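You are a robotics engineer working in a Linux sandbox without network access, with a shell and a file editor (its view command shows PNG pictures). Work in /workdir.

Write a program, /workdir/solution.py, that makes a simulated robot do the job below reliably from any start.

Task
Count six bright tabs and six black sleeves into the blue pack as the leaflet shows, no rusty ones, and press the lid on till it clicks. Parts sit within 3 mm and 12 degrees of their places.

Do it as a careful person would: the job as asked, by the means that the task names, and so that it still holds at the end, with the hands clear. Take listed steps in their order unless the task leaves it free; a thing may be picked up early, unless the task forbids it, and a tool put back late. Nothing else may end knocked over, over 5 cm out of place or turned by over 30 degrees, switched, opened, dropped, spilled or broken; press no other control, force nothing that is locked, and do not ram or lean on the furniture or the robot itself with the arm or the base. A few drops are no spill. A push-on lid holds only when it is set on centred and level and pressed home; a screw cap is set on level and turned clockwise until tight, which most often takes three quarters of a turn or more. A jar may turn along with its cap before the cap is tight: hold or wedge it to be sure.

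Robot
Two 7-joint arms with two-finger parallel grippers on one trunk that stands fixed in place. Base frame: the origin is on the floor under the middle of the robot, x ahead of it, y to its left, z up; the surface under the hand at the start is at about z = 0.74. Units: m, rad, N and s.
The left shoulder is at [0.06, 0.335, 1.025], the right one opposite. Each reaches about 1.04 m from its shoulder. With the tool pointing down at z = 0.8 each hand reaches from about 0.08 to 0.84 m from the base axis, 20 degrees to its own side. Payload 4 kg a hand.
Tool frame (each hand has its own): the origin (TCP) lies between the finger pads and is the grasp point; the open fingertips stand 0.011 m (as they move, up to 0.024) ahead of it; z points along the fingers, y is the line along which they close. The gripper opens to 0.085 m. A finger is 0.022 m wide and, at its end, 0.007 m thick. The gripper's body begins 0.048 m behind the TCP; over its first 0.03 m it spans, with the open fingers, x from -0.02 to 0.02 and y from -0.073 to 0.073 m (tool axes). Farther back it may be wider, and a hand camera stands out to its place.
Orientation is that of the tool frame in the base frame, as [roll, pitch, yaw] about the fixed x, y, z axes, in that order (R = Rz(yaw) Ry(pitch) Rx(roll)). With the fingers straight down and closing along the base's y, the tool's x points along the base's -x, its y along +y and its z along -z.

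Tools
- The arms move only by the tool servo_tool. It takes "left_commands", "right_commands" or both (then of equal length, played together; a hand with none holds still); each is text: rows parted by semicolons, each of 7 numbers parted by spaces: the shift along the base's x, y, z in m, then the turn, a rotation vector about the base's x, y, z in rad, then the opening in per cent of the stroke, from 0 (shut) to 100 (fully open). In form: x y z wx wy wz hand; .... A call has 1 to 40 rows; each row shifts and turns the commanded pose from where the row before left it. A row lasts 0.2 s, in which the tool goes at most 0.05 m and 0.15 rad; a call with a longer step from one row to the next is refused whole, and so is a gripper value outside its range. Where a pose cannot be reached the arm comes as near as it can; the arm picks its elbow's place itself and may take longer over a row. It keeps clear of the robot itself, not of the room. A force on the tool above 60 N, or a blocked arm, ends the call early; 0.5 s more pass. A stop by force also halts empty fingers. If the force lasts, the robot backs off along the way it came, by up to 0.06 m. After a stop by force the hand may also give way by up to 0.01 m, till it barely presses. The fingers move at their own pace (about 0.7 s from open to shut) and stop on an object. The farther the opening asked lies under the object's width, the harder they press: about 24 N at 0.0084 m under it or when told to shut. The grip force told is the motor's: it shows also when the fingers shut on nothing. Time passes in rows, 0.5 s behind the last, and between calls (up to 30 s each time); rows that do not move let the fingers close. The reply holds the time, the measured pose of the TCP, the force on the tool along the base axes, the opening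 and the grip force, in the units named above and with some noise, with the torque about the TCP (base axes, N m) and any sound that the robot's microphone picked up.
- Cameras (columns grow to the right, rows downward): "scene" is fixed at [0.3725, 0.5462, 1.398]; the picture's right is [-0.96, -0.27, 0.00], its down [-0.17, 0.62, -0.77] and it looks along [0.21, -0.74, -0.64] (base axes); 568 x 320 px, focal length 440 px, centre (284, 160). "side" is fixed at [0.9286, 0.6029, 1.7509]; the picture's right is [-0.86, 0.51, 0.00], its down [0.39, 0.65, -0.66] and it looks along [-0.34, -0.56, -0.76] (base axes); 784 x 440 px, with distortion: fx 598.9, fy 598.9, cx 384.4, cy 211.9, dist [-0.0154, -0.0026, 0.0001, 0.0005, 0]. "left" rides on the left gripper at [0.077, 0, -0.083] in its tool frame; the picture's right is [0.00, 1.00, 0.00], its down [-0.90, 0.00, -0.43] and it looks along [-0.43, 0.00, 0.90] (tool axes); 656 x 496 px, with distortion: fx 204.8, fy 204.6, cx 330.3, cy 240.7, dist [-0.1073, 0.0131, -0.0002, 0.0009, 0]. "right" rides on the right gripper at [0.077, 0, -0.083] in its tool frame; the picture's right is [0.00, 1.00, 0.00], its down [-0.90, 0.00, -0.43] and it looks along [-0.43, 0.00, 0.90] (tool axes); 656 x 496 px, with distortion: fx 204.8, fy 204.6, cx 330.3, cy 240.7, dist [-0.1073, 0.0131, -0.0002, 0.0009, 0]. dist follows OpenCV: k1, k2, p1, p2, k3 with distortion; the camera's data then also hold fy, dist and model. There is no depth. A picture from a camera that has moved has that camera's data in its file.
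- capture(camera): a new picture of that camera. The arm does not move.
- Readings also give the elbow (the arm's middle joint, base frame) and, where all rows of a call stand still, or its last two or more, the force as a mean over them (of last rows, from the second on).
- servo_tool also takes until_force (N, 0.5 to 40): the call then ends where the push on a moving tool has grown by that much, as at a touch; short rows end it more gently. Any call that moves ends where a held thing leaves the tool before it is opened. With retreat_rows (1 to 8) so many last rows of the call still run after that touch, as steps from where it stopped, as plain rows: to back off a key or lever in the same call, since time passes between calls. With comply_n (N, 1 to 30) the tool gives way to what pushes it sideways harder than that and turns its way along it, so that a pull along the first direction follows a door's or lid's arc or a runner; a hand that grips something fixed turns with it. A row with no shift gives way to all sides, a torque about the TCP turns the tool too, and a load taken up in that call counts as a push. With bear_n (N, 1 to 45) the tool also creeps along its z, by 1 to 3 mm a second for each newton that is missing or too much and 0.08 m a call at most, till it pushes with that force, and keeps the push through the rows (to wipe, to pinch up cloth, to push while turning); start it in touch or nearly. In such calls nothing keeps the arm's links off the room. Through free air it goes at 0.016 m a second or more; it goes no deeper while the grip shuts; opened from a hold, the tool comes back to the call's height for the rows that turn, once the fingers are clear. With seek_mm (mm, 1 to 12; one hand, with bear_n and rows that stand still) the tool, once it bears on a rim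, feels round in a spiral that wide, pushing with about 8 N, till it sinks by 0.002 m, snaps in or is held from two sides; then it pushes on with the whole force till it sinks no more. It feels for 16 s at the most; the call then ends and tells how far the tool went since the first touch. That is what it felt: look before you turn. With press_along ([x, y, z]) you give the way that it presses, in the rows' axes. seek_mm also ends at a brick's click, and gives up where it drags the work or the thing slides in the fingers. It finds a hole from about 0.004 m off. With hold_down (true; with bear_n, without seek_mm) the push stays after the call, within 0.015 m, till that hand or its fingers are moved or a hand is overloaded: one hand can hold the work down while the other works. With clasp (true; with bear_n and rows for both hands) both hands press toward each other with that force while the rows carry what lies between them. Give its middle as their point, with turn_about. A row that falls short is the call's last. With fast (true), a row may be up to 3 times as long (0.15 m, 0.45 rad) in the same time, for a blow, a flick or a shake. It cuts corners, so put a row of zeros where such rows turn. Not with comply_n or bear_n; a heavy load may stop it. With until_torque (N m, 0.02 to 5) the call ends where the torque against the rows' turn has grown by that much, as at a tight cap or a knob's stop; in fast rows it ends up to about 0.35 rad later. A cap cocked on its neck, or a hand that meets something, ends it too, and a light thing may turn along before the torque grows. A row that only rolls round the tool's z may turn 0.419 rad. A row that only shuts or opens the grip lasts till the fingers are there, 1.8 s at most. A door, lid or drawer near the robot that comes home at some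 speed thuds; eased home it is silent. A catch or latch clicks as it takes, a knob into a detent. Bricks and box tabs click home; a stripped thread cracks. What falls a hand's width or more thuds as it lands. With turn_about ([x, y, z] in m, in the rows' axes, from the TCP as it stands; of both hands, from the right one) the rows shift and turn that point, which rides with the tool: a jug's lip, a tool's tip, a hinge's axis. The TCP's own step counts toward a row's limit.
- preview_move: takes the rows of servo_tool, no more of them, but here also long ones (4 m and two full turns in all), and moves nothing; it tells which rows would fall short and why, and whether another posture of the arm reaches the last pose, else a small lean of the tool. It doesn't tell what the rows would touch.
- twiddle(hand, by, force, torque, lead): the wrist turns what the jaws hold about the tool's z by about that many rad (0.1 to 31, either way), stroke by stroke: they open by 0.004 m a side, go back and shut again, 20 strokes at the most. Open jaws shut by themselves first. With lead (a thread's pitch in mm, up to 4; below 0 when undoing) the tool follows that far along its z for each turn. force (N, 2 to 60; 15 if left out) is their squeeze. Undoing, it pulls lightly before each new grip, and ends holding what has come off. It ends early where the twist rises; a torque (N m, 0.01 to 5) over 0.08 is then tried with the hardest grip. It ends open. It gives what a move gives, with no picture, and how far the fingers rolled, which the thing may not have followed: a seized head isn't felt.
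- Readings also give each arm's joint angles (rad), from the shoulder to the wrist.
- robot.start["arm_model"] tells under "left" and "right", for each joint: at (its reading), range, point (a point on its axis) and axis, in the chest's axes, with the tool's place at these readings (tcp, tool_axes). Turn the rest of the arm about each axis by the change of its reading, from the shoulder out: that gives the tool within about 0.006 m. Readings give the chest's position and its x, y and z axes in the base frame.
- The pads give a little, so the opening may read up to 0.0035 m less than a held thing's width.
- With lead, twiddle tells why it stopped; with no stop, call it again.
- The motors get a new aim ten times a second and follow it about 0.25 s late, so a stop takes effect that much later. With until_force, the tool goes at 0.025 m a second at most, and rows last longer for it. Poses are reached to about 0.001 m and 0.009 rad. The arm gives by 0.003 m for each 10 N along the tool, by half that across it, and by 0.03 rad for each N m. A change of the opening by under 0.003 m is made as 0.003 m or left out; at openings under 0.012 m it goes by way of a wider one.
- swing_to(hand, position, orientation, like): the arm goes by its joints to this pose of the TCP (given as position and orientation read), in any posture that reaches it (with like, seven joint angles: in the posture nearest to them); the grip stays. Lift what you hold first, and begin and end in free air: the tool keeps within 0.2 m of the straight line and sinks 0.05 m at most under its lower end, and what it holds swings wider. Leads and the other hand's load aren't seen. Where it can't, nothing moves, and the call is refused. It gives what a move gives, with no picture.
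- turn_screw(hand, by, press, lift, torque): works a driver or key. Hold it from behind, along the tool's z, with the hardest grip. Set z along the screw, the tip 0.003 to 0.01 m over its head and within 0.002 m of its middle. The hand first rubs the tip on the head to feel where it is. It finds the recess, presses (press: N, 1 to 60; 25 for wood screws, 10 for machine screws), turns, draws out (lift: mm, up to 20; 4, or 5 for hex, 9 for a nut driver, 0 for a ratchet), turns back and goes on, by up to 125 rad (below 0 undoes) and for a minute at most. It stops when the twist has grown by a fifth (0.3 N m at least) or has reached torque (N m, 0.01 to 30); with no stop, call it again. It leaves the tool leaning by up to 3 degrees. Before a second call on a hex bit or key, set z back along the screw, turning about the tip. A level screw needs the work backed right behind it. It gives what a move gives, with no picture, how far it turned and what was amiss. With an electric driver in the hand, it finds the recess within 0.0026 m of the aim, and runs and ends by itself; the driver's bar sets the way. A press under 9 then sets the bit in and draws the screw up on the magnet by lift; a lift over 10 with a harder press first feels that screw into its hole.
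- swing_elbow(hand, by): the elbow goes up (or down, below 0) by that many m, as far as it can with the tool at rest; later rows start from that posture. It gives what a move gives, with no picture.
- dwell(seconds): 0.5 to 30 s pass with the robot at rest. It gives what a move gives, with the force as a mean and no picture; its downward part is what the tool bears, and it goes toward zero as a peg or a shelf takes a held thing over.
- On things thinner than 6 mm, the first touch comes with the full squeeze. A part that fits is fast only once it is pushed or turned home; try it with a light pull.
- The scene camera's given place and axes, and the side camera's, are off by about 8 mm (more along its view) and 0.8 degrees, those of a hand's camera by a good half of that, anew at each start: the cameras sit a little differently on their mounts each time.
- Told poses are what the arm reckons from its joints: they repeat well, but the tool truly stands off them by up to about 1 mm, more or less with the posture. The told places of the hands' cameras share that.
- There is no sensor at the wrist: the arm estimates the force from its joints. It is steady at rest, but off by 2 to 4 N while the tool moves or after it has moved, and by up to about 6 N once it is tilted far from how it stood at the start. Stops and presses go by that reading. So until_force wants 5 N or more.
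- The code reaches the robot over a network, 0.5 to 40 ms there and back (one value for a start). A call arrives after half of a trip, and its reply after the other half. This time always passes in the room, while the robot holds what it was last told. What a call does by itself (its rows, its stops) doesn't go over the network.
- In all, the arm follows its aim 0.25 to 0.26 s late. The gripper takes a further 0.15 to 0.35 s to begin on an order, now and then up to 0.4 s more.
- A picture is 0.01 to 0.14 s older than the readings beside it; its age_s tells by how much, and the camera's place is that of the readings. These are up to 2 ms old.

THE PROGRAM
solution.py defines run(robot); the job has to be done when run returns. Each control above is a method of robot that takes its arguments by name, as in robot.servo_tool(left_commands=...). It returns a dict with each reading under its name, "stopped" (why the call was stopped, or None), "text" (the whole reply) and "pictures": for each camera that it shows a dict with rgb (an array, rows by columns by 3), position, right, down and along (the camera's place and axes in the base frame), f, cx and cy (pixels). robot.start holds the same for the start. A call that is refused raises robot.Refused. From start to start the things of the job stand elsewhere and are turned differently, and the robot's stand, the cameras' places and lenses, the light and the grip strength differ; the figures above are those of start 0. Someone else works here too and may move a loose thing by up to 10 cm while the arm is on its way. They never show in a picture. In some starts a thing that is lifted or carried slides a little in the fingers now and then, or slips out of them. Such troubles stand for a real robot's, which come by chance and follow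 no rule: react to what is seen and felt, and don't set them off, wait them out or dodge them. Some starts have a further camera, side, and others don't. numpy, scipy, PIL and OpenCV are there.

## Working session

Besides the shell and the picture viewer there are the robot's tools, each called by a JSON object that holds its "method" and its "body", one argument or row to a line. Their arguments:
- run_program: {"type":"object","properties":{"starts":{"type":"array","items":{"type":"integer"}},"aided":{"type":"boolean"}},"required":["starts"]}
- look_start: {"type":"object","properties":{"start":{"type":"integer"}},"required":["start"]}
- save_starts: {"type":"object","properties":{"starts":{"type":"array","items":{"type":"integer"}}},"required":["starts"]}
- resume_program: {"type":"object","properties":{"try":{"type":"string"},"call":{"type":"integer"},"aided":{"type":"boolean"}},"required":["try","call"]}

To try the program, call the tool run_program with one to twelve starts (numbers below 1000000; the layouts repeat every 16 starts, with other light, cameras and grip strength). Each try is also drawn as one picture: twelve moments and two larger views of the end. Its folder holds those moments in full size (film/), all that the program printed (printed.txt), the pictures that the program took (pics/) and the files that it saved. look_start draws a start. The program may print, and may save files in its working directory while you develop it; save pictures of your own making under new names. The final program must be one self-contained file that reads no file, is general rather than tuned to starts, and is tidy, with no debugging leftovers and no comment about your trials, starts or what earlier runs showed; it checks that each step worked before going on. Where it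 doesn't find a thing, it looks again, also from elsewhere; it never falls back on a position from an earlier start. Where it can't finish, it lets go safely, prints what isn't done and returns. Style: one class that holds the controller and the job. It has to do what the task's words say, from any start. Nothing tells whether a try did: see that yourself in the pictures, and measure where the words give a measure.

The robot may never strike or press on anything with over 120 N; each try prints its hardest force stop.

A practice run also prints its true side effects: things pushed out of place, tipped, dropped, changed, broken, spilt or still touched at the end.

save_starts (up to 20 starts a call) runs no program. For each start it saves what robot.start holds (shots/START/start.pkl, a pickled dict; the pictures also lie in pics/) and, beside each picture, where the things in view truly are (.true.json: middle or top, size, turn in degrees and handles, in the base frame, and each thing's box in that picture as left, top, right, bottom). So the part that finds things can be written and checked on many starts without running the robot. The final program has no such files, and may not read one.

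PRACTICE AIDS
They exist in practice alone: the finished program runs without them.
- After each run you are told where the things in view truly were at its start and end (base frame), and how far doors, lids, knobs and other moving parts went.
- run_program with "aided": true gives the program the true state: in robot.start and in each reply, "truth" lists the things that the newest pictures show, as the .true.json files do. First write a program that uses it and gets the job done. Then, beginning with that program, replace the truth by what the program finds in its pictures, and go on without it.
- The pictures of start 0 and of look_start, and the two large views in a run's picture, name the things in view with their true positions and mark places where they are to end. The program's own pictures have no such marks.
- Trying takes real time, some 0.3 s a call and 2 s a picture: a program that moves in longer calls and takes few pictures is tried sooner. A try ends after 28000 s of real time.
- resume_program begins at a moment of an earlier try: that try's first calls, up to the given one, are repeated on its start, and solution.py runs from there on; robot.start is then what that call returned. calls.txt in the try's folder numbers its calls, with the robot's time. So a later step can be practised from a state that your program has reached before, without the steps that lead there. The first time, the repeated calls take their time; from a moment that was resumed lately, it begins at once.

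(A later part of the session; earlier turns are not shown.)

```bash
cd /workdir; mkdir -p dev; cat > dev/summ.py <<'E'
import json,glob,pickle
for s in range(16):
    th={}
    for f in sorted(glob.glob(f'shots/{s}/pics/*.true.json')):
        for t in json.load(open(f))['things']:
            th[(t['name'],tuple(t['centre']))]=t
    d=pickle.load(open(f'shots/{s}/start.pkl','rb'))
    print('==',s,list(d['pictures']),d['left_position'],d['right_position'],d['chest position'], {c:(p['rgb'].shape,p['f']) for c,p in d['pictures'].items()})
    for k in sorted(th):
        t=th[k]; print('   ',t['name'],t['centre'],t['size'],t['yaw'],t['tilt'],t['foot_top_z'])
E
python3 dev/summ.py
python3 -c "
import cv2,numpy as np
ims=[cv2.imread(f'shots/{s}/pics/000_scene.png') for s in range(16)]
print([i.shape for i in ims])
ims=[cv2.resize(i,(568,320)) for i in ims]
cv2.imwrite('dev/a.png',np.vstack([np.hstack(ims[i*3:i*3+3]) for i in range(3)]))
ims+=ims[:2]
cv2.imwrite('dev/b.png',np.vstack([np.hstack(ims[i*3:i*3+3]) for i in range(3,6)]))
"
```

```text
== 0 ['scene', 'right', 'left', 'side'] [0.4434, 0.1214, 1.0691] [0.4152, -0.1983, 1.0806] [-0.0, 0.0001, 1.0247] {'scene': ((320, 568, 3), 439.6), 'right': ((496, 656, 3), 204.8), 'left': ((496, 656, 3), 204.8), 'side': ((440, 784, 3), 598.9)}
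    black plastic sleeve [0.511, -0.006, 0.75] [0.01, 0.008, 0.021] -22.0 0 [0.74, 0.761]
    black plastic sleeve [0.524, -0.158, 0.759] [0.01, 0.008, 0.021] -37.0 0 [0.749, 0.77]
    black plastic sleeve [0.56, -0.292, 0.759] [0.01, 0.008, 0.021] -106.0 0 [0.749, 0.77]
    black plastic sleeve [0.579, 0.15, 0.759] [0.01, 0.008, 0.021] -87.0 0 [0.749, 0.77]
    black plastic sleeve [0.746, 0.126, 0.759] [0.01, 0.008, 0.021] 126.0 0 [0.749, 0.77]
    black plastic sleeve [0.761, -0.034, 0.75] [0.01, 0.008, 0.021] -63.0 0 [0.74, 0.761]
    blue pack [0.607, -0.08, 0.755] [0.155, 0.057, 0.013] -93.0 0 [0.749, 0.762]
    bright steel tab [0.616, 0.158, 0.764] [0.01, 0.001, 0.026] -93.0 0 [0.751, 0.777]
    bright steel tab [0.663, 0.102, 0.764] [0.01, 0.001, 0.026] -93.0 0 [0.751, 0.777]
    clear pack lid [0.715, -0.154, 0.765] [0.155, 0.057, 0.032] -112.0 0 [0.749, 0.781]
    counting work board [0.637, -0.082, 0.75] [0.54, 0.22, 0.02] -93.0 0 [0.74, 0.76]
    rusty reject tab [0.612, 0.087, 0.764] [0.01, 0.001, 0.026] -93.0 0 [0.751, 0.777]
== 1 ['scene', 'right', 'left', 'side'] [0.413, 0.2024, 1.0829] [0.4207, -0.1852, 1.0716] [0.0001, 0.0001, 1.0247] {'scene': ((320, 568, 3), 439.6), 'right': ((496, 656, 3), 204.8), 'left': ((496, 656, 3), 204.8), 'side': ((440, 784, 3), 598.9)}
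    black plastic sleeve [0.509, -0.04, 0.75] [0.01, 0.008, 0.021] 109.0 0 [0.74, 0.761]
    black plastic sleeve [0.519, 0.13, 0.759] [0.01, 0.008, 0.021] 156.0 0 [0.749, 0.77]
    black plastic sleeve [0.541, -0.137, 0.759] [0.01, 0.008, 0.021] 25.0 0 [0.749, 0.77]
    black plastic sleeve [0.694, 0.15, 0.759] [0.01, 0.008, 0.021] 138.0 0 [0.749, 0.77]
    black plastic sleeve [0.743, -0.212, 0.759] [0.01, 0.008, 0.021] -94.0 0 [0.749, 0.77]
    black plastic sleeve [0.757, -0.089, 0.75] [0.01, 0.008, 0.021] 66.0 0 [0.74, 0.761]
    blue pack [0.608, -0.027, 0.755] [0.155, 0.057, 0.013] -86.0 0 [0.749, 0.762]
    bright steel tab [0.587, 0.211, 0.764] [0.01, 0.001, 0.026] -86.0 0 [0.751, 0.777]
    bright steel tab [0.641, 0.16, 0.764] [0.01, 0.001, 0.026] -86.0 0 [0.751, 0.777]
    clear pack lid [0.713, 0.008, 0.765] [0.155, 0.057, 0.032] -84.0 0 [0.749, 0.781]
    counting work board [0.637, -0.025, 0.75] [0.54, 0.22, 0.02] -86.0 0 [0.74, 0.76]
    rusty reject tab [0.592, 0.139, 0.764] [0.01, 0.001, 0.026] -86.0 0 [0.751, 0.777]
== 2 ['scene', 'right', 'left', 'side'] [0.5149, 0.1738, 1.0352] [0.4316, -0.1587, 1.081] [0.0002, -0.0001, 1.0247] {'scene': ((320, 568, 3), 439.6), 'right': ((496, 656, 3), 204.8), 'left': ((496, 656, 3), 204.8), 'side': ((440, 784, 3), 516.3)}
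    black plastic sleeve [0.501, -0.038, 0.759] [0.01, 0.008, 0.021] 55.0 0 [0.749, 0.77]
    black plastic sleeve [0.501, 0.131, 0.759] [0.01, 0.008, 0.021] 77.0 0 [0.749, 0.77]
    black plastic sleeve [0.519, -0.258, 0.759] [0.01, 0.008, 0.021] 94.0 0 [0.749, 0.77]
    black plastic sleeve [0.52, 0.099, 0.759] [0.01, 0.008, 0.021] -126.0 0 [0.749, 0.77]
    black plastic sleeve [0.595, 0.059, 0.759] [0.01, 0.008, 0.021] -71.0 0 [0.749, 0.77]
    black plastic sleeve [0.747, -0.114, 0.75] [0.01, 0.008, 0.021] 22.0 0 [0.74, 0.761]
    blue pack [0.575, -0.045, 0.755] [0.155, 0.057, 0.013] -91.0 0 [0.749, 0.762]
    bright steel tab [0.575, 0.194, 0.764] [0.01, 0.001, 0.026] -91.0 0 [0.751, 0.777]
    bright steel tab [0.615, -0.267, 0.764] [0.01, 0.001, 0.026] -91.0 0 [0.751, 0.777]
    bright steel tab [0.623, 0.139, 0.764] [0.01, 0.001, 0.026] -91.0 0 [0.751, 0.777]
    clear pack lid [0.673, -0.006, 0.765] [0.155, 0.057, 0.032] 71.0 0 [0.749, 0.781]
    counting work board [0.604, -0.046, 0.75] [0.54, 0.22, 0.02] -91.0 0 [0.74, 0.76]
== 3 ['scene', 'right', 'left', 'side'] [0.4891, 0.2366, 1.0581] [0.4467, -0.1094, 1.0449] [0.0, 0.0001, 1.0248] {'scene': ((320, 568, 3), 372.9), 'right': ((496, 656, 3), 204.8), 'left': ((496, 656, 3), 204.8), 'side': ((440, 784, 3), 598.9)}
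    black plastic sleeve [0.541, -0.21, 0.759] [0.01, 0.008, 0.021] -29.0 0 [0.749, 0.77]
    black plastic sleeve [0.541, 0.19, 0.759] [0.01, 0.008, 0.021] 26.0 0 [0.749, 0.77]
    black plastic sleeve [0.666, 0.183, 0.759] [0.01, 0.008, 0.021] -100.0 0 [0.749, 0.77]
    black plastic sleeve [0.693, -0.245, 0.759] [0.01, 0.008, 0.021] 47.0 0 [0.749, 0.77]
    black plastic sleeve [0.693, 0.137, 0.759] [0.01, 0.008, 0.021] -17.0 0 [0.749, 0.77]
    black plastic sleeve [0.716, 0.151, 0.759] [0.01, 0.008, 0.021] 0.0 0 [0.749, 0.77]
    blue pack [0.598, 0.007, 0.755] [0.155, 0.057, 0.013] -88.0 0 [0.749, 0.762]
    bright steel tab [0.587, 0.246, 0.764] [0.01, 0.001, 0.026] -88.0 0 [0.751, 0.777]
    bright steel tab [0.638, 0.193, 0.764] [0.01, 0.001, 0.026] -88.0 0 [0.751, 0.777]
    bright steel tab [0.649, -0.212, 0.764] [0.01, 0.001, 0.026] -88.0 0 [0.751, 0.777]
    clear pack lid [0.739, -0.085, 0.765] [0.155, 0.057, 0.032] 84.0 0 [0.749, 0.781]
    counting work board [0.628, 0.008, 0.75] [0.54, 0.22, 0.02] -88.0 0 [0.74, 0.76]
    rusty reject tab [0.647, -0.14, 0.764] [0.01, 0.001, 0.026] -88.0 0 [0.751, 0.777]
== 4 ['scene', 'right', 'left', 'side'] [0.5173, 0.1684, 1.0194] [0.493, -0.2286, 1.0575] [-0.0001, 0.0001, 1.0247] {'scene': ((320, 568, 3), 415.4), 'right': ((496, 656, 3), 204.8), 'left': ((496, 656, 3), 204.8), 'side': ((440, 784, 3), 574.5)}
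    black plastic sleeve [0.606, -0.131, 0.759] [0.01, 0.008, 0.021] -149.0 0 [0.749, 0.77]
    black plastic sleeve [0.617, -0.217, 0.759] [0.01, 0.008, 0.021] -86.0 0 [0.749, 0.77]
    black plastic sleeve [0.623, -0.06, 0.759] [0.01, 0.008, 0.021] -27.0 0 [0.749, 0.77]
    black plastic sleeve [0.708, -0.021, 0.759] [0.01, 0.008, 0.021] -9.0 0 [0.749, 0.77]
    black plastic sleeve [0.781, 0.182, 0.75] [0.01, 0.008, 0.021] -172.0 0 [0.74, 0.761]
    black plastic sleeve [0.835, 0.04, 0.744] [0.01, 0.008, 0.021] 83.0 90 [0.74, 0.748]
    blue pack [0.663, -0.117, 0.755] [0.155, 0.057, 0.013] -97.0 0 [0.749, 0.762]
    bright steel tab [0.635, -0.318, 0.764] [0.01, 0.001, 0.026] -97.0 0 [0.751, 0.777]
    bright steel tab [0.639, -0.283, 0.764] [0.01, 0.001, 0.026] -97.0 0 [0.751, 0.777]
    bright steel tab [0.673, 0.013, 0.764] [0.01, 0.001, 0.026] -97.0 0 [0.751, 0.777]
    bright steel tab [0.683, -0.342, 0.764] [0.01, 0.001, 0.026] -97.0 0 [0.751, 0.777]
    bright steel tab [0.686, 0.121, 0.764] [0.01, 0.001, 0.026] -97.0 0 [0.751, 0.777]
    bright steel tab [0.729, 0.061, 0.764] [0.01, 0.001, 0.026] -97.0 0 [0.751, 0.777]
    clear pack lid [0.767, -0.228, 0.765] [0.155, 0.057, 0.032] -108.0 0 [0.749, 0.781]
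    rusty reject tab [0.678, 0.049, 0.764] [0.01, 0.001, 0.026] -97.0 0 [0.751, 0.777]
    rusty reject tab [0.691, -0.27, 0.764] [0.01, 0.001, 0.026] -97.0 0 [0.751, 0.777]
== 5 ['scene', 'right', 'left', 'side'] [0.5192, 0.1608, 1.0121] [0.5104, -0.1858, 0.9922] [0.0, -0.0001, 1.0246] {'scene': ((320, 568, 3), 388.3), 'right': ((496, 656, 3), 204.8), 'left': ((496, 656, 3), 204.8), 'side': ((440, 784, 3), 598.9)}
    black plastic sleeve [0.572, 0.193, 0.75] [0.01, 0.008, 0.021] 83.0 0 [0.74, 0.761]
    black plastic sleeve [0.585, -0.038, 0.75] [0.01, 0.008, 0.021] 4.0 0 [0.74, 0.761]
    black plastic sleeve [0.599, 0.083, 0.759] [0.01, 0.008, 0.021] 120.0 0 [0.749, 0.77]
    black plastic sleeve [0.635, -0.179, 0.759] [0.01, 0.008, 0.021] 126.0 0 [0.749, 0.77]
    black plastic sleeve [0.774, -0.234, 0.759] [0.01, 0.008, 0.021] 84.0 0 [0.749, 0.77]
    black plastic sleeve [0.829, 0.132, 0.75] [0.01, 0.008, 0.021] -53.0 0 [0.74, 0.761]
    blue pack [0.682, -0.005, 0.755] [0.155, 0.057, 0.013] -87.0 0 [0.749, 0.762]
    bright steel tab [0.666, 0.233, 0.764] [0.01, 0.001, 0.026] -87.0 0 [0.751, 0.777]
    bright steel tab [0.671, 0.125, 0.764] [0.01, 0.001, 0.026] -87.0 0 [0.751, 0.777]
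    bright steel tab [0.719, 0.181, 0.764] [0.01, 0.001, 0.026] -87.0 0 [0.751, 0.777]
    clear pack lid [0.774, -0.001, 0.765] [0.155, 0.057, 0.032] -87.0 0 [0.749, 0.781]
    counting work board [0.712, -0.004, 0.75] [0.54, 0.22, 0.02] -87.0 0 [0.74, 0.76]
    rusty reject tab [0.669, 0.161, 0.764] [0.01, 0.001, 0.026] -87.0 0 [0.751, 0.777]
    rusty reject tab [0.733, -0.152, 0.764] [0.01, 0.001, 0.026] -87.0 0 [0.751, 0.777]
== 6 ['scene', 'right', 'left', 'side'] [0.4278, 0.1684, 1.0822] [0.4783, -0.2579, 1.0474] [0.0001, 0.0001, 1.0247] {'scene': ((320, 568, 3), 439.6), 'right': ((496, 656, 3), 204.8), 'left': ((496, 656, 3), 204.8), 'side': ((440, 784, 3), 517.1)}
    black plastic sleeve [0.547, -0.049, 0.759] [0.01, 0.008, 0.021] -173.0 0 [0.749, 0.77]
    black plastic sleeve [0.559, 0.021, 0.759] [0.01, 0.008, 0.021] 125.0 0 [0.749, 0.77]
    black plastic sleeve [0.577, 0.044, 0.759] [0.01, 0.008, 0.021] -38.0 0 [0.749, 0.77]
    black plastic sleeve [0.622, -0.024, 0.759] [0.01, 0.008, 0.021] 89.0 0 [0.749, 0.77]
    black plastic sleeve [0.733, 0.104, 0.759] [0.01, 0.008, 0.021] -19.0 0 [0.749, 0.77]
    black plastic sleeve [0.781, -0.176, 0.75] [0.01, 0.008, 0.021] 78.0 0 [0.74, 0.761]
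    blue pack [0.612, -0.119, 0.755] [0.155, 0.057, 0.013] -93.0 0 [0.749, 0.762]
    bright steel tab [0.621, 0.12, 0.764] [0.01, 0.001, 0.026] -93.0 0 [0.751, 0.777]
    bright steel tab [0.644, -0.342, 0.764] [0.01, 0.001, 0.026] -93.0 0 [0.751, 0.777]
    bright steel tab [0.668, 0.063, 0.764] [0.01, 0.001, 0.026] -93.0 0 [0.751, 0.777]
    clear pack lid [0.745, -0.058, 0.765] [0.155, 0.057, 0.032] -87.0 0 [0.749, 0.781]
    counting work board [0.642, -0.12, 0.75] [0.54, 0.22, 0.02] -93.0 0 [0.74, 0.76]
== 7 ['scene', 'right', 'left', 'side'] [0.4931, 0.2284, 1.0131] [0.4897, -0.2359, 1.0055] [-0.0, -0.0, 1.0249] {'scene': ((320, 568, 3), 403.9), 'right': ((496, 656, 3), 204.8), 'left': ((496, 656, 3), 204.8), 'side': ((440, 784, 3), 481.2)}
    black plastic sleeve [0.545, -0.014, 0.744] [0.01, 0.008, 0.021] 93.0 90 [0.738, 0.751]
    black plastic sleeve [0.581, 0.122, 0.759] [0.01, 0.008, 0.021] -34.0 0 [0.749, 0.77]
    black plastic sleeve [0.583, -0.322, 0.759] [0.01, 0.008, 0.021] 17.0 0 [0.749, 0.77]
    black plastic sleeve [0.619, 0.21, 0.75] [0.01, 0.008, 0.021] 179.0 0 [0.74, 0.761]
    black plastic sleeve [0.716, -0.181, 0.759] [0.01, 0.008, 0.021] 138.0 0 [0.749, 0.77]
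    black plastic sleeve [0.796, -0.226, 0.75] [0.01, 0.008, 0.021] -82.0 0 [0.74, 0.761]
    blue pack [0.641, -0.084, 0.755] [0.155, 0.057, 0.013] -87.0 0 [0.749, 0.762]
    bright steel tab [0.625, 0.154, 0.764] [0.01, 0.001, 0.026] -87.0 0 [0.751, 0.777]
    bright steel tab [0.63, 0.046, 0.764] [0.01, 0.001, 0.026] -87.0 0 [0.751, 0.777]
    bright steel tab [0.644, -0.251, 0.764] [0.01, 0.001, 0.026] -87.0 0 [0.751, 0.777]
    bright steel tab [0.646, -0.287, 0.764] [0.01, 0.001, 0.026] -87.0 0 [0.751, 0.777]
    bright steel tab [0.677, 0.103, 0.764] [0.01, 0.001, 0.026] -87.0 0 [0.751, 0.777]
    bright steel tab [0.696, -0.303, 0.764] [0.01, 0.001, 0.026] -87.0 0 [0.751, 0.777]
    clear pack lid [0.756, -0.059, 0.765] [0.155, 0.057, 0.032] -106.0 0 [0.749, 0.781]
    rusty reject tab [0.628, 0.082, 0.764] [0.01, 0.001, 0.026] -87.0 0 [0.751, 0.777]
    rusty reject tab [0.693, -0.231, 0.764] [0.01, 0.001, 0.026] -87.0 0 [0.751, 0.777]
== 8 ['scene', 'right', 'left', 'side'] [0.4976, 0.2188, 1.0437] [0.4928, -0.2284, 1.0108] [-0.0002, -0.0001, 1.0247] {'scene': ((320, 568, 3), 403.8), 'right': ((496, 656, 3), 204.8), 'left': ((496, 656, 3), 204.8), 'side': ((440, 784, 3), 553.2)}
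    black plastic sleeve [0.559, -0.284, 0.75] [0.01, 0.008, 0.021] 54.0 0 [0.74, 0.761]
    black plastic sleeve [0.584, 0.213, 0.75] [0.01, 0.008, 0.021] 67.0 0 [0.74, 0.761]
    black plastic sleeve [0.63, -0.209, 0.759] [0.01, 0.008, 0.021] -84.0 0 [0.749, 0.77]
    black plastic sleeve [0.644, -0.328, 0.75] [0.01, 0.008, 0.021] 35.0 0 [0.74, 0.761]
    black plastic sleeve [0.761, 0.214, 0.759] [0.01, 0.008, 0.021] -133.0 0 [0.749, 0.77]
    black plastic sleeve [0.832, -0.049, 0.75] [0.01, 0.008, 0.021] -48.0 0 [0.74, 0.761]
    blue pack [0.669, -0.05, 0.755] [0.155, 0.057, 0.013] -94.0 0 [0.749, 0.762]
    bright steel tab [0.649, -0.252, 0.764] [0.01, 0.001, 0.026] -94.0 0 [0.751, 0.777]
    bright steel tab [0.681, 0.189, 0.764] [0.01, 0.001, 0.026] -94.0 0 [0.751, 0.777]
    bright steel tab [0.698, -0.273, 0.764] [0.01, 0.001, 0.026] -94.0 0 [0.751, 0.777]
    clear pack lid [0.761, -0.056, 0.765] [0.155, 0.057, 0.032] -94.0 0 [0.749, 0.781]
    counting work board [0.699, -0.052, 0.75] [0.54, 0.22, 0.02] -94.0 0 [0.74, 0.76]
    rusty reject tab [0.676, 0.117, 0.764] [0.01, 0.001, 0.026] -94.0 0 [0.751, 0.777]
    rusty reject tab [0.703, -0.201, 0.764] [0.01, 0.001, 0.026] -94.0 0 [0.751, 0.777]
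== 9 ['scene', 'right', 'left', 'side'] [0.4535, 0.0753, 1.0661] [0.4716, -0.3679, 1.0823] [0.0001, 0.0002, 1.025] {'scene': ((320, 568, 3), 373.0), 'right': ((496, 656, 3), 204.8), 'left': ((496, 656, 3), 204.8), 'side': ((440, 784, 3), 573.2)}
    black plastic sleeve [0.52, -0.177, 0.75] [0.01, 0.008, 0.021] -2.0 0 [0.74, 0.761]
    black plastic sleeve [0.572, -0.122, 0.744] [0.01, 0.008, 0.021] 76.0 90 [0.738, 0.751]
    black plastic sleeve [0.603, -0.085, 0.759] [0.01, 0.008, 0.021] -84.0 0 [0.749, 0.77]
    black plastic sleeve [0.641, -0.23, 0.759] [0.01, 0.008, 0.021] 29.0 0 [0.749, 0.77]
    black plastic sleeve [0.742, -0.261, 0.759] [0.01, 0.008, 0.021] 34.0 0 [0.749, 0.77]
    black plastic sleeve [0.748, 0.049, 0.759] [0.01, 0.008, 0.021] -13.0 0 [0.749, 0.77]
    blue pack [0.663, -0.131, 0.755] [0.155, 0.057, 0.013] -94.0 0 [0.749, 0.762]
    bright steel tab [0.674, 0.107, 0.764] [0.01, 0.001, 0.026] -94.0 0 [0.751, 0.777]
    bright steel tab [0.72, 0.05, 0.764] [0.01, 0.001, 0.026] -94.0 0 [0.751, 0.777]
    clear pack lid [0.756, -0.107, 0.765] [0.155, 0.057, 0.032] -82.0 0 [0.749, 0.781]
    counting work board [0.693, -0.133, 0.75] [0.54, 0.22, 0.02] -94.0 0 [0.74, 0.76]
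    rusty reject tab [0.669, 0.036, 0.764] [0.01, 0.001, 0.026] -94.0 0 [0.751, 0.777]
== 10 ['scene', 'right', 'left', 'side'] [0.4577, 0.5882, 1.0338] [0.5057, -0.3016, 1.0078] [-0.0002, -0.0001, 1.0246] {'scene': ((320, 568, 3), 439.6), 'right': ((496, 656, 3), 204.8), 'left': ((496, 656, 3), 204.8), 'side': ((440, 784, 3), 598.9)}
    black plastic sleeve [0.575, -0.004, 0.75] [0.01, 0.008, 0.021] 178.0 0 [0.74, 0.761]
    black plastic sleeve [0.587, -0.336, 0.759] [0.01, 0.008, 0.021] -50.0 0 [0.749, 0.77]
    black plastic sleeve [0.654, -0.205, 0.759] [0.01, 0.008, 0.021] 48.0 0 [0.749, 0.77]
    black plastic sleeve [0.682, -0.426, 0.75] [0.01, 0.008, 0.021] -119.0 0 [0.74, 0.761]
    black plastic sleeve [0.761, 0.104, 0.759] [0.01, 0.008, 0.021] 126.0 0 [0.749, 0.77]
    black plastic sleeve [0.775, 0.022, 0.759] [0.01, 0.008, 0.021] 129.0 0 [0.749, 0.77]
    blue pack [0.67, -0.104, 0.755] [0.155, 0.057, 0.013] -94.0 0 [0.749, 0.762]
    bright steel tab [0.654, -0.27, 0.764] [0.01, 0.001, 0.026] -94.0 0 [0.751, 0.777]
    bright steel tab [0.673, 0.027, 0.764] [0.01, 0.001, 0.026] -94.0 0 [0.751, 0.777]
    bright steel tab [0.68, 0.135, 0.764] [0.01, 0.001, 0.026] -94.0 0 [0.751, 0.777]
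    bright steel tab [0.7, -0.327, 0.764] [0.01, 0.001, 0.026] -94.0 0 [0.751, 0.777]
    bright steel tab [0.727, 0.078, 0.764] [0.01, 0.001, 0.026] -94.0 0 [0.751, 0.777]
    clear pack lid [0.786, -0.21, 0.765] [0.155, 0.057, 0.032] 86.0 0 [0.749, 0.781]
    counting work board [0.7, -0.106, 0.75] [0.54, 0.22, 0.02] -94.0 0 [0.74, 0.76]
    rusty reject tab [0.705, -0.255, 0.764] [0.01, 0.001, 0.026] -94.0 0 [0.751, 0.777]
== 11 ['scene', 'right', 'left', 'side'] [0.4385, 0.1388, 1.0468] [0.4864, -0.2437, 0.9944] [0.0001, 0.0002, 1.0247] {'scene': ((320, 568, 3), 400.2), 'right': ((496, 656, 3), 204.8), 'left': ((496, 656, 3), 204.8), 'side': ((440, 784, 3), 546.6)}
    black plastic sleeve [0.576, 0.156, 0.745] [0.01, 0.008, 0.021] 98.0 90 [0.74, 0.75]
    black plastic sleeve [0.593, 0.233, 0.759] [0.01, 0.008, 0.021] 65.0 0 [0.749, 0.77]
    black plastic sleeve [0.595, -0.111, 0.75] [0.01, 0.008, 0.021] 66.0 0 [0.74, 0.761]
    black plastic sleeve [0.611, 0.326, 0.75] [0.01, 0.008, 0.021] -107.0 0 [0.74, 0.761]
    black plastic sleeve [0.658, -0.094, 0.759] [0.01, 0.008, 0.021] 73.0 0 [0.749, 0.77]
    black plastic sleeve [0.851, -0.152, 0.75] [0.01, 0.008, 0.021] 115.0 0 [0.74, 0.761]
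    blue pack [0.68, 0.016, 0.755] [0.155, 0.057, 0.013] -85.0 0 [0.749, 0.762]
    bright steel tab [0.654, 0.254, 0.764] [0.01, 0.001, 0.026] -85.0 0 [0.751, 0.777]
    bright steel tab [0.663, 0.146, 0.764] [0.01, 0.001, 0.026] -85.0 0 [0.751, 0.777]
    bright steel tab [0.689, -0.15, 0.764] [0.01, 0.001, 0.026] -85.0 0 [0.751, 0.777]
    bright steel tab [0.692, -0.186, 0.764] [0.01, 0.001, 0.026] -85.0 0 [0.751, 0.777]
    bright steel tab [0.709, 0.205, 0.764] [0.01, 0.001, 0.026] -85.0 0 [0.751, 0.777]
    clear pack lid [0.701, -0.316, 0.756] [0.155, 0.057, 0.032] -153.0 0 [0.74, 0.772]
    counting work board [0.71, 0.019, 0.75] [0.54, 0.22, 0.02] -85.0 0 [0.74, 0.76]
    rusty reject tab [0.66, 0.182, 0.764] [0.01, 0.001, 0.026] -85.0 0 [0.751, 0.777]
    rusty reject tab [0.737, -0.128, 0.764] [0.01, 0.001, 0.026] -85.0 0 [0.751, 0.777]
== 12 ['scene', 'right', 'left', 'side'] [0.4693, 0.2736, 1.0805] [0.4266, -0.1729, 1.0924] [0.0001, -0.0, 1.0249] {'scene': ((320, 568, 3), 411.7), 'right': ((496, 656, 3), 204.8), 'left': ((496, 656, 3), 204.8), 'side': ((440, 784, 3), 493.8)}
    black plastic sleeve [0.596, -0.178, 0.75] [0.01, 0.008, 0.021] -2.0 0 [0.74, 0.761]
    black plastic sleeve [0.625, 0.185, 0.759] [0.01, 0.008, 0.021] -101.0 0 [0.749, 0.77]
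    black plastic sleeve [0.627, 0.21, 0.759] [0.01, 0.008, 0.021] 17.0 0 [0.749, 0.77]
    black plastic sleeve [0.692, -0.286, 0.75] [0.01, 0.008, 0.021] -116.0 0 [0.74, 0.761]
    black plastic sleeve [0.769, -0.269, 0.744] [0.01, 0.008, 0.021] 10.0 90 [0.738, 0.751]
    black plastic sleeve [0.836, 0.085, 0.744] [0.01, 0.008, 0.021] 90.0 90 [0.738, 0.751]
    clear pack lid [0.781, 0.208, 0.765] [0.155, 0.057, 0.032] 88.0 0 [0.749, 0.781]
== 13 ['scene', 'right', 'left', 'side'] [0.4989, 0.2157, 1.0515] [0.5003, -0.2113, 1.002] [0.0, -0.0, 1.0248] {'scene': ((320, 568, 3), 388.7), 'right': ((496, 656, 3), 204.8), 'left': ((496, 656, 3), 204.8), 'side': ((440, 784, 3), 508.9)}
    black plastic sleeve [0.518, 0.024, 0.75] [0.01, 0.008, 0.021] -90.0 0 [0.74, 0.761]
    black plastic sleeve [0.563, -0.173, 0.75] [0.01, 0.008, 0.021] -64.0 0 [0.74, 0.761]
    black plastic sleeve [0.591, 0.09, 0.759] [0.01, 0.008, 0.021] -39.0 0 [0.749, 0.77]
    black plastic sleeve [0.616, -0.206, 0.759] [0.01, 0.008, 0.021] 94.0 0 [0.749, 0.77]
    black plastic sleeve [0.754, 0.088, 0.759] [0.01, 0.008, 0.021] 129.0 0 [0.749, 0.77]
    black plastic sleeve [0.781, -0.238, 0.759] [0.01, 0.008, 0.021] -12.0 0 [0.749, 0.77]
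    blue pack [0.637, -0.005, 0.755] [0.155, 0.057, 0.013] -84.0 0 [0.749, 0.762]
    bright steel tab [0.605, 0.232, 0.764] [0.01, 0.001, 0.026] -84.0 0 [0.751, 0.777]
    bright steel tab [0.617, 0.125, 0.764] [0.01, 0.001, 0.026] -84.0 0 [0.751, 0.777]
    bright steel tab [0.655, -0.207, 0.764] [0.01, 0.001, 0.026] -84.0 0 [0.751, 0.777]
    bright steel tab [0.661, 0.184, 0.764] [0.01, 0.001, 0.026] -84.0 0 [0.751, 0.777]
    bright steel tab [0.707, -0.219, 0.764] [0.01, 0.001, 0.026] -84.0 0 [0.751, 0.777]
    clear pack lid [0.773, -0.097, 0.765] [0.155, 0.057, 0.032] -105.0 0 [0.749, 0.781]
    counting work board [0.667, -0.001, 0.75] [0.54, 0.22, 0.02] -84.0 0 [0.74, 0.76]
    rusty reject tab [0.613, 0.161, 0.764] [0.01, 0.001, 0.026] -84.0 0 [0.751, 0.777]
    rusty reject tab [0.699, -0.148, 0.764] [0.01, 0.001, 0.026] -84.0 0 [0.751, 0.777]
== 14 ['scene', 'right', 'left', 'side'] [0.4854, 0.2439, 1.0752] [0.4725, -0.2691, 1.0381] [-0.0001, 0.0, 1.0249] {'scene': ((320, 568, 3), 351.0), 'right': ((496, 656, 3), 204.8), 'left': ((496, 656, 3), 204.8), 'side': ((440, 784, 3), 464.0)}
    black plastic sleeve [0.52, 0.233, 0.75] [0.01, 0.008, 0.021] -85.0 0 [0.74, 0.761]
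    black plastic sleeve [0.523, 0.2, 0.759] [0.01, 0.008, 0.021] 135.0 0 [0.749, 0.77]
    black plastic sleeve [0.546, -0.158, 0.759] [0.01, 0.008, 0.021] 28.0 0 [0.749, 0.77]
    black plastic sleeve [0.567, -0.359, 0.75] [0.01, 0.008, 0.021] -67.0 0 [0.74, 0.761]
    black plastic sleeve [0.68, 0.042, 0.759] [0.01, 0.008, 0.021] 39.0 0 [0.749, 0.77]
    black plastic sleeve [0.707, -0.06, 0.759] [0.01, 0.008, 0.021] 169.0 0 [0.749, 0.77]
    blue pack [0.578, -0.06, 0.755] [0.155, 0.057, 0.013] -93.0 0 [0.749, 0.762]
    clear pack lid [0.511, 0.022, 0.765] [0.155, 0.057, 0.032] 88.0 0 [0.749, 0.781]
    counting work board [0.608, -0.062, 0.75] [0.54, 0.22, 0.02] -93.0 0 [0.74, 0.76]
== 15 ['scene', 'right', 'left', 'side'] [0.5216, 0.1528, 1.0311] [0.4589, -0.2892, 1.0288] [-0.0001, -0.0, 1.0247] {'scene': ((320, 568, 3), 339.8), 'right': ((496, 656, 3), 204.8), 'left': ((496, 656, 3), 204.8), 'side': ((440, 784, 3), 576.9)}
    black plastic sleeve [0.481, -0.135, 0.75] [0.01, 0.008, 0.021] 153.0 0 [0.74, 0.761]
    black plastic sleeve [0.541, 0.003, 0.759] [0.01, 0.008, 0.021] -5.0 0 [0.749, 0.77]
    black plastic sleeve [0.581, -0.373, 0.744] [0.01, 0.008, 0.021] -155.0 90 [0.74, 0.748]
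    black plastic sleeve [0.656, 0.191, 0.75] [0.01, 0.008, 0.021] 158.0 0 [0.74, 0.761]
    black plastic sleeve [0.676, -0.081, 0.759] [0.01, 0.008, 0.021] 92.0 0 [0.749, 0.77]
    black plastic sleeve [0.74, 0.012, 0.75] [0.01, 0.008, 0.021] -20.0 0 [0.74, 0.761]
    blue pack [0.585, -0.091, 0.755] [0.155, 0.057, 0.013] -90.0 0 [0.749, 0.762]
    bright steel tab [0.581, 0.04, 0.764] [0.01, 0.001, 0.026] -90.0 0 [0.751, 0.777]
    bright steel tab [0.582, 0.148, 0.764] [0.01, 0.001, 0.026] -90.0 0 [0.751, 0.777]
    bright steel tab [0.628, -0.312, 0.764] [0.01, 0.001, 0.026] -90.0 0 [0.751, 0.777]
    bright steel tab [0.632, 0.094, 0.764] [0.01, 0.001, 0.026] -90.0 0 [0.751, 0.777]
    clear pack lid [0.705, -0.21, 0.765] [0.155, 0.057, 0.032] -113.0 0 [0.749, 0.781]
    counting work board [0.615, -0.091, 0.75] [0.54, 0.22, 0.02] -90.0 0 [0.74, 0.76]
    rusty reject tab [0.582, 0.076, 0.764] [0.01, 0.001, 0.026] -90.0 0 [0.751, 0.777]
    rusty reject tab [0.629, -0.24, 0.764] [0.01, 0.001, 0.026] -90.0 0 [0.751, 0.777]
[(320, 568, 3), (320, 568, 3), (320, 568, 3), (320, 568, 3), (320, 568, 3), (320, 568, 3), (320, 568, 3), (320, 568, 3), (320, 568, 3), (320, 568, 3), (320, 568, 3), (320, 568, 3), (320, 568, 3), (320, 568, 3), (320, 568, 3), (320, 568, 3)]
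```

View /workdir/dev/a.png

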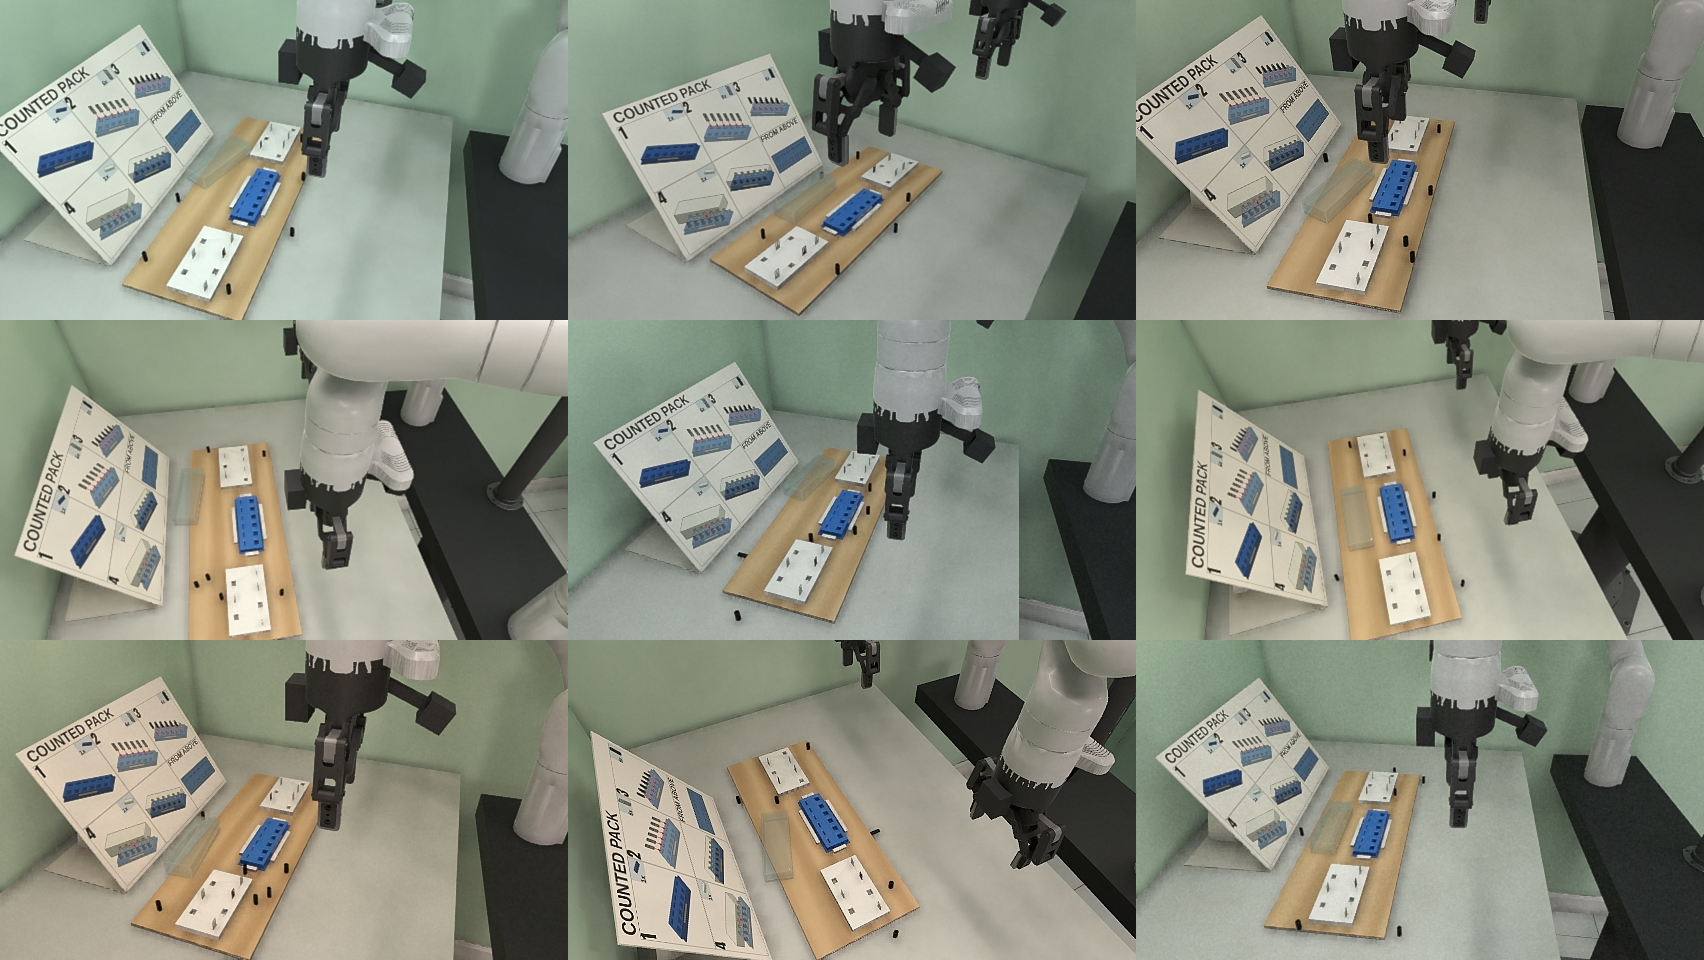

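View /workdir/dev/b.png

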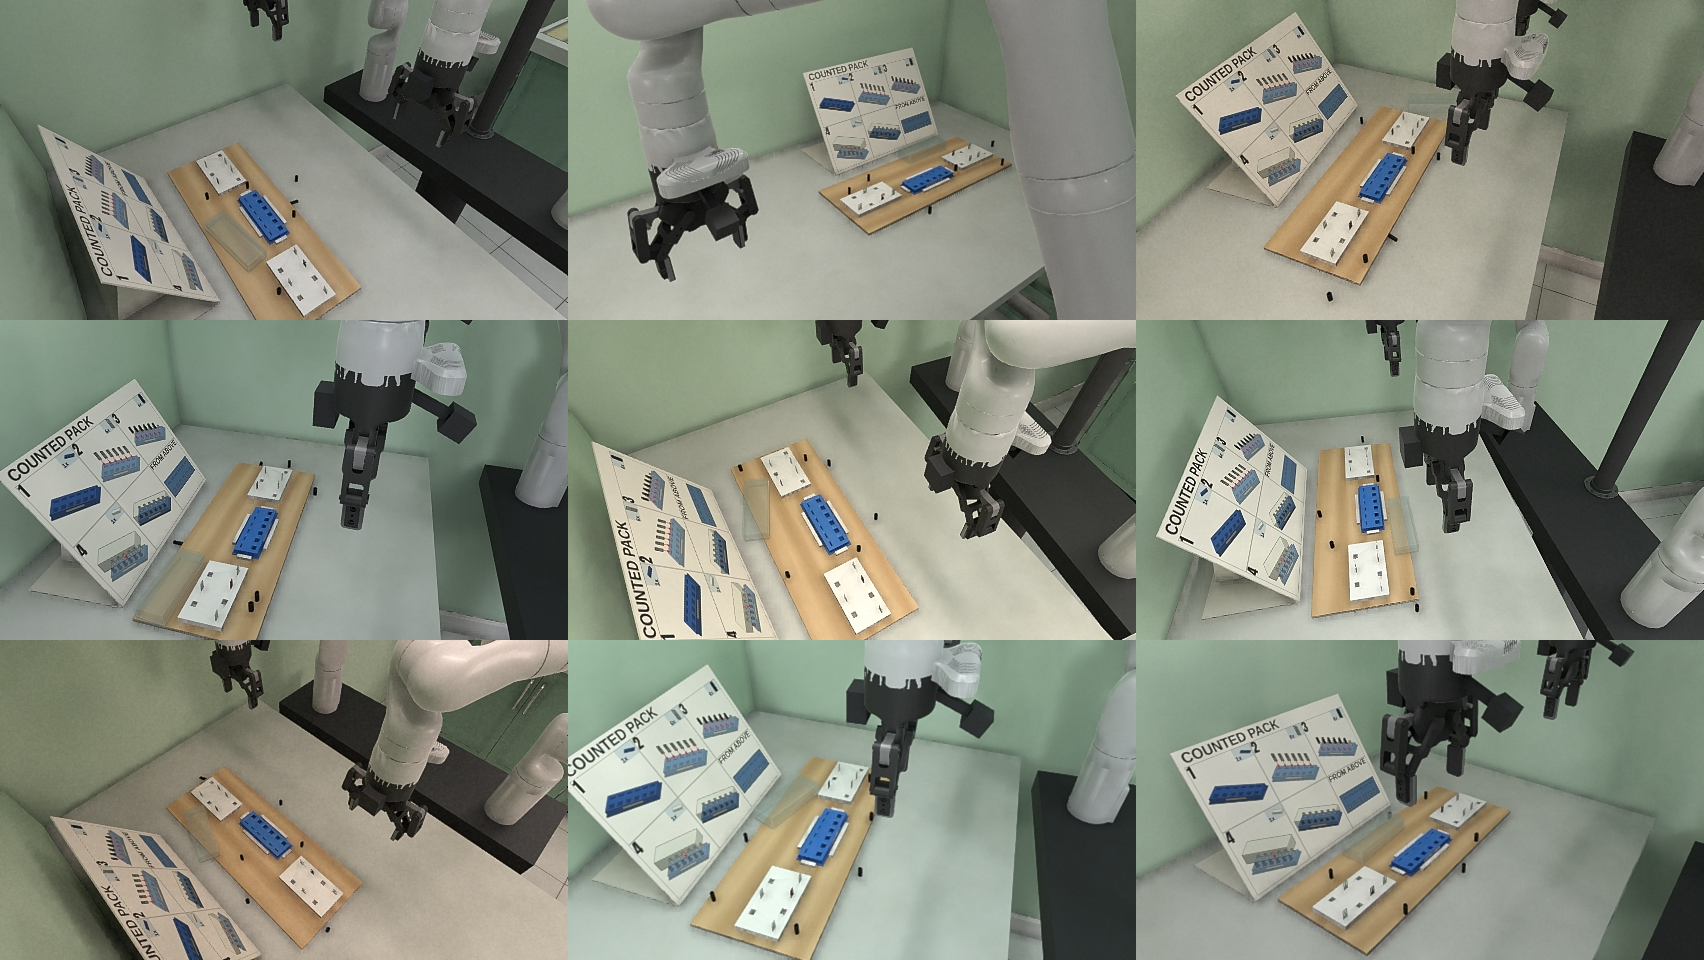

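```bash
cd /workdir; cat > dev/base.py <<'E'
import numpy as np, cv2, pickle, json, os
from scipy.spatial.transform import Rotation as Rot
DOWN=np.diag([-1.0,1.0,-1.0])
def down(yaw=0.0,pitch=0.0):
    return Rot.from_euler('z',yaw).as_matrix()@Rot.from_euler('y',pitch).as_matrix()@DOWN
class Ctl:
    def __init__(s,robot):
        s.r=robot; s.last=robot.start; s.n=0
        s.pos={h:np.array(s.last[h+'_position']) for h in ('left','right')}
        s.rot={h:Rot.from_euler('xyz',s.last[h+'_orientation']).as_matrix() for h in ('left','right')}
        s.grip={'left':100,'right':100}
    def move(s,h,p=None,R=None,grip=None,step=0.04,tail=0,**kw):
        p=s.pos[h] if p is None else np.array(p,float); R=s.rot[h] if R is None else R
        if grip is not None: s.grip[h]=grip
        d=p-s.pos[h]; w=Rot.from_matrix(R@s.rot[h].T).as_rotvec()
        n=int(max(1,np.ceil(np.linalg.norm(d)/step),np.ceil(np.linalg.norm(w)/0.14)))
        rows=[list(d/n)+list(w/n)+[s.grip[h]]]*n+[[0]*6+[s.grip[h]]]*tail
        for i in range(0,len(rows),40):
            t=';'.join(' '.join('%.6f'%v for v in r) for r in rows[i:i+40])
            s.last=s.r.servo_tool(**{h+'_commands':t},**kw)
        s.pos[h]=p; s.rot[h]=R
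        return s.last
    def shot(s,cam,name):
        o=s.r.capture(camera=cam)
        pickle.dump(o,open(name+'.pkl','wb'))
        return o
E
cat dev/base.py > solution.py; cat >> solution.py <<'E'
def run(robot):
    c=Ctl(robot)
    print(os.getcwd())
    T=robot.start['truth']
    print(T)
    o=c.move('right',[0.62,-0.08,0.98],down(0,-0.5))
    print(o['text'],o.keys(),o['pictures'].keys())
    o=c.shot('right','leaf1'); print(o['text'])
    c.move('right',[0.76,-0.08,0.93],down(0,-0.6)); o=c.shot('right','leaf2'); print(o['text'])
    c.move('right',[0.60,-0.08,0.90],down(0,0))
    c.move('right',[0.61,-0.08,0.80],down(0,0)); o=c.shot('right','pack1'); print(o['text'])
    c.move('right',[0.68,-0.08,0.80],down(0,0)); o=c.shot('right','pack2'); print(o['text'])
    c.move('right',[0.62,-0.25,0.82],down(0,0)); o=c.shot('right','rack1'); print(o['text'])
    c.move('right',[0.62,0.10,0.82],down(0,0)); o=c.shot('right','rack2'); print(o['text'])
    c.move('right',[0.62,-0.08,0.82],down(0,0),grip=0,tail=4); o=c.shot('right','shut'); print(o['text'])
    c.move('right',[0.62,-0.08,0.81],down(1.57,0),grip=20); o=c.shot('right','turn'); print(o['text'])
    c.move('right',[0.5,-0.2,1.0],down(0,0),grip=100)
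E
```

```text
(no output)
```

{"method": "run_program", "body": {
  "starts": [0],
  "aided": true
}}

```text
start 0: the program ran to its end; ended at 21 s after 18 calls; force stops 0; side effects: none; picture: runs/002_start0/film.png
truly, at the start (base frame, m): bright steel tab middle [0.616, 0.158, 0.764], turned -93.0 degrees; black plastic sleeve middle [0.746, 0.126, 0.759], turned 126.0 degrees; black plastic sleeve middle [0.511, -0.006, 0.75], turned -22.0 degrees; bright steel tab middle [0.663, 0.102, 0.764], turned -93.0 degrees; black plastic sleeve middle [0.579, 0.15, 0.759], turned -87.0 degrees; black plastic sleeve middle [0.761, -0.034, 0.75], turned -63.0 degrees; black plastic sleeve middle [0.56, -0.292, 0.759], turned -106.0 degrees; black plastic sleeve middle [0.524, -0.158, 0.759], turned -37.0 degrees; clear pack lid middle [0.715, -0.154, 0.765], turned -112.0 degrees; rusty reject tab middle [0.612, 0.087, 0.764], turned -93.0 degrees; blue pack middle [0.607, -0.08, 0.755], turned -93.0 degrees; counting work board middle [0.637, -0.082, 0.75], turned -93.0 degrees
truly, at the end (base frame, m): bright steel tab middle [0.616, 0.158, 0.764], turned -93.0 degrees; black plastic sleeve middle [0.746, 0.126, 0.759], turned 126.0 degrees; bright steel tab middle [0.61, 0.051, 0.764], turned -93.0 degrees; black plastic sleeve middle [0.511, -0.006, 0.75], turned -22.0 degrees; bright steel tab middle [0.663, 0.102, 0.764], turned -93.0 degrees; black plastic sleeve middle [0.579, 0.15, 0.759], turned -87.0 degrees; black plastic sleeve middle [0.761, -0.034, 0.75], turned -63.0 degrees; black plastic sleeve middle [0.56, -0.292, 0.759], turned -106.0 degrees; black plastic sleeve middle [0.524, -0.158, 0.759], turned -37.0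 degrees; clear pack lid middle [0.715, -0.154, 0.765], turned -112.0 degrees; blue pack middle [0.607, -0.08, 0.755], turned -93.0 degrees; counting work board middle [0.637, -0.082, 0.75], turned -93.0 degrees; rusty reject tab middle [0.612, 0.087, 0.764], turned -93.0 degrees; counted pack leaflet middle [0.887, -0.064, 0.873], turned -93.0 degrees
lt': 0, 'foot_top_z': [0.751, 0.777]}, {'name': 'black plastic sleeve', 'centre': [0.579, 0.15, 0.759], 'size': [0.01, 0.008, 0.021], 'yaw': -87.0, 'tilt': 0, 'foot_top_z': [0.749, 0.77]}, {'name': 'black plastic sleeve', 'centre': [0.761, -0.034, 0.75], 'size': [0.01, 0.008, 0.021], 'yaw': -63.0, 'tilt': 0, 'foot_top_z': [0.74, 0.761]}, {'name': 'black plastic sleeve', 'centre': [0.56, -0.292, 0.759], 'size': [0.01, 0.008, 0.021], 'yaw': -106.0, 'tilt': 0, 'foot_top_z': [0.749, 0.77]}, {'name': 'black plastic sleeve', 'centre': [0.524, -0.158, 0.759], 'size': [0.01, 0.008, 0.021], 'yaw': -37.0, 'tilt': 0, 'foot_top_z': [0.749, 0.77]}, {'name': 'clear pack lid', 'centre': [0.715, -0.154, 0.765], 'size': [0.155, 0.057, 0.032], 'yaw': -112.0, 'tilt': 0, 'foot_top_z': [0.749, 0.781]}, {'name': 'rusty reject tab', 'centre': [0.612, 0.087, 0.764], 'size': [0.01, 0.001, 0.026], 'yaw': -93.0, 'tilt': 0, 'foot_top_z': [0.751, 0.777]}, {'name': 'blue pack', 'centre': [0.607, -0.08, 0.755], 'size': [0.155, 0.057, 0.013], 'yaw': -93.0, 'tilt': 0, 'foot_top_z': [0.749, 0.762]}, {'name': 'counting work board', 'centre': [0.637, -0.082, 0.75], 'size': [0.54, 0.22, 0.02], 'yaw': -93.0, 'tilt': 0, 'foot_top_z': [0.74, 0.76]}]
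time_s: 2.0
left_position: [0.4434, 0.1213, 1.069]
left_orientation: [-3.141, 0.0, -3.141]
left_force: [0.3, -0.3, 0.3]
left_moment: [0.08, 0.09, -0.03]
left_finger_gap: 0.0851
left_grasp_force: 0.0
left_joint angles: [0.045, 0.377, -0.67, 1.403, 0.234, 1.442, 2.429]
left_elbow: [0.2109, 0.3301, 1.4169]
right_position: [0.6201, -0.0797, 0.9793]
right_orientation: [-3.136, 0.496, 3.142]
right_force: [-1.8, -1.5, -0.3]
right_moment: [0.02, -0.1, 0.1]
right_finger_gap: 0.0851
right_grasp_force: 0.1
right_joint angles: [0.106, 0.618, -0.73, 1.515, 0.927, 0.923, 1.976]
right_elbow: [0.299, -0.3121, 1.37]
right joints allow a turn about the tool's z of: [6.283, -1.222]
chest position: [-0.0, 0.0001, 1.0247]
chest axes: [[1.0, 0.0, 0.0], [0.0, 1.0, 0.0], [0.0, 0.0, 1.0]] dict_keys(['stopped', 'text', 'time_s', 'left_position', 'left_orientation', 'left_force', 'left_moment', 'left_finger_gap', 'left_grasp_force', 'left_joint angles', 'left_elbow', 'right_position', 'right_orientation', 'right_force', 'right_moment', 'right_finger_gap', 'right_grasp_force', 'right_joint angles', 'right_elbow', "right joints allow a turn about the tool's z of", 'chest position', 'chest axes', 'truth', 'pictures']) dict_keys([])
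taken
taken
taken
taken
taken
taken
taken
taken
```

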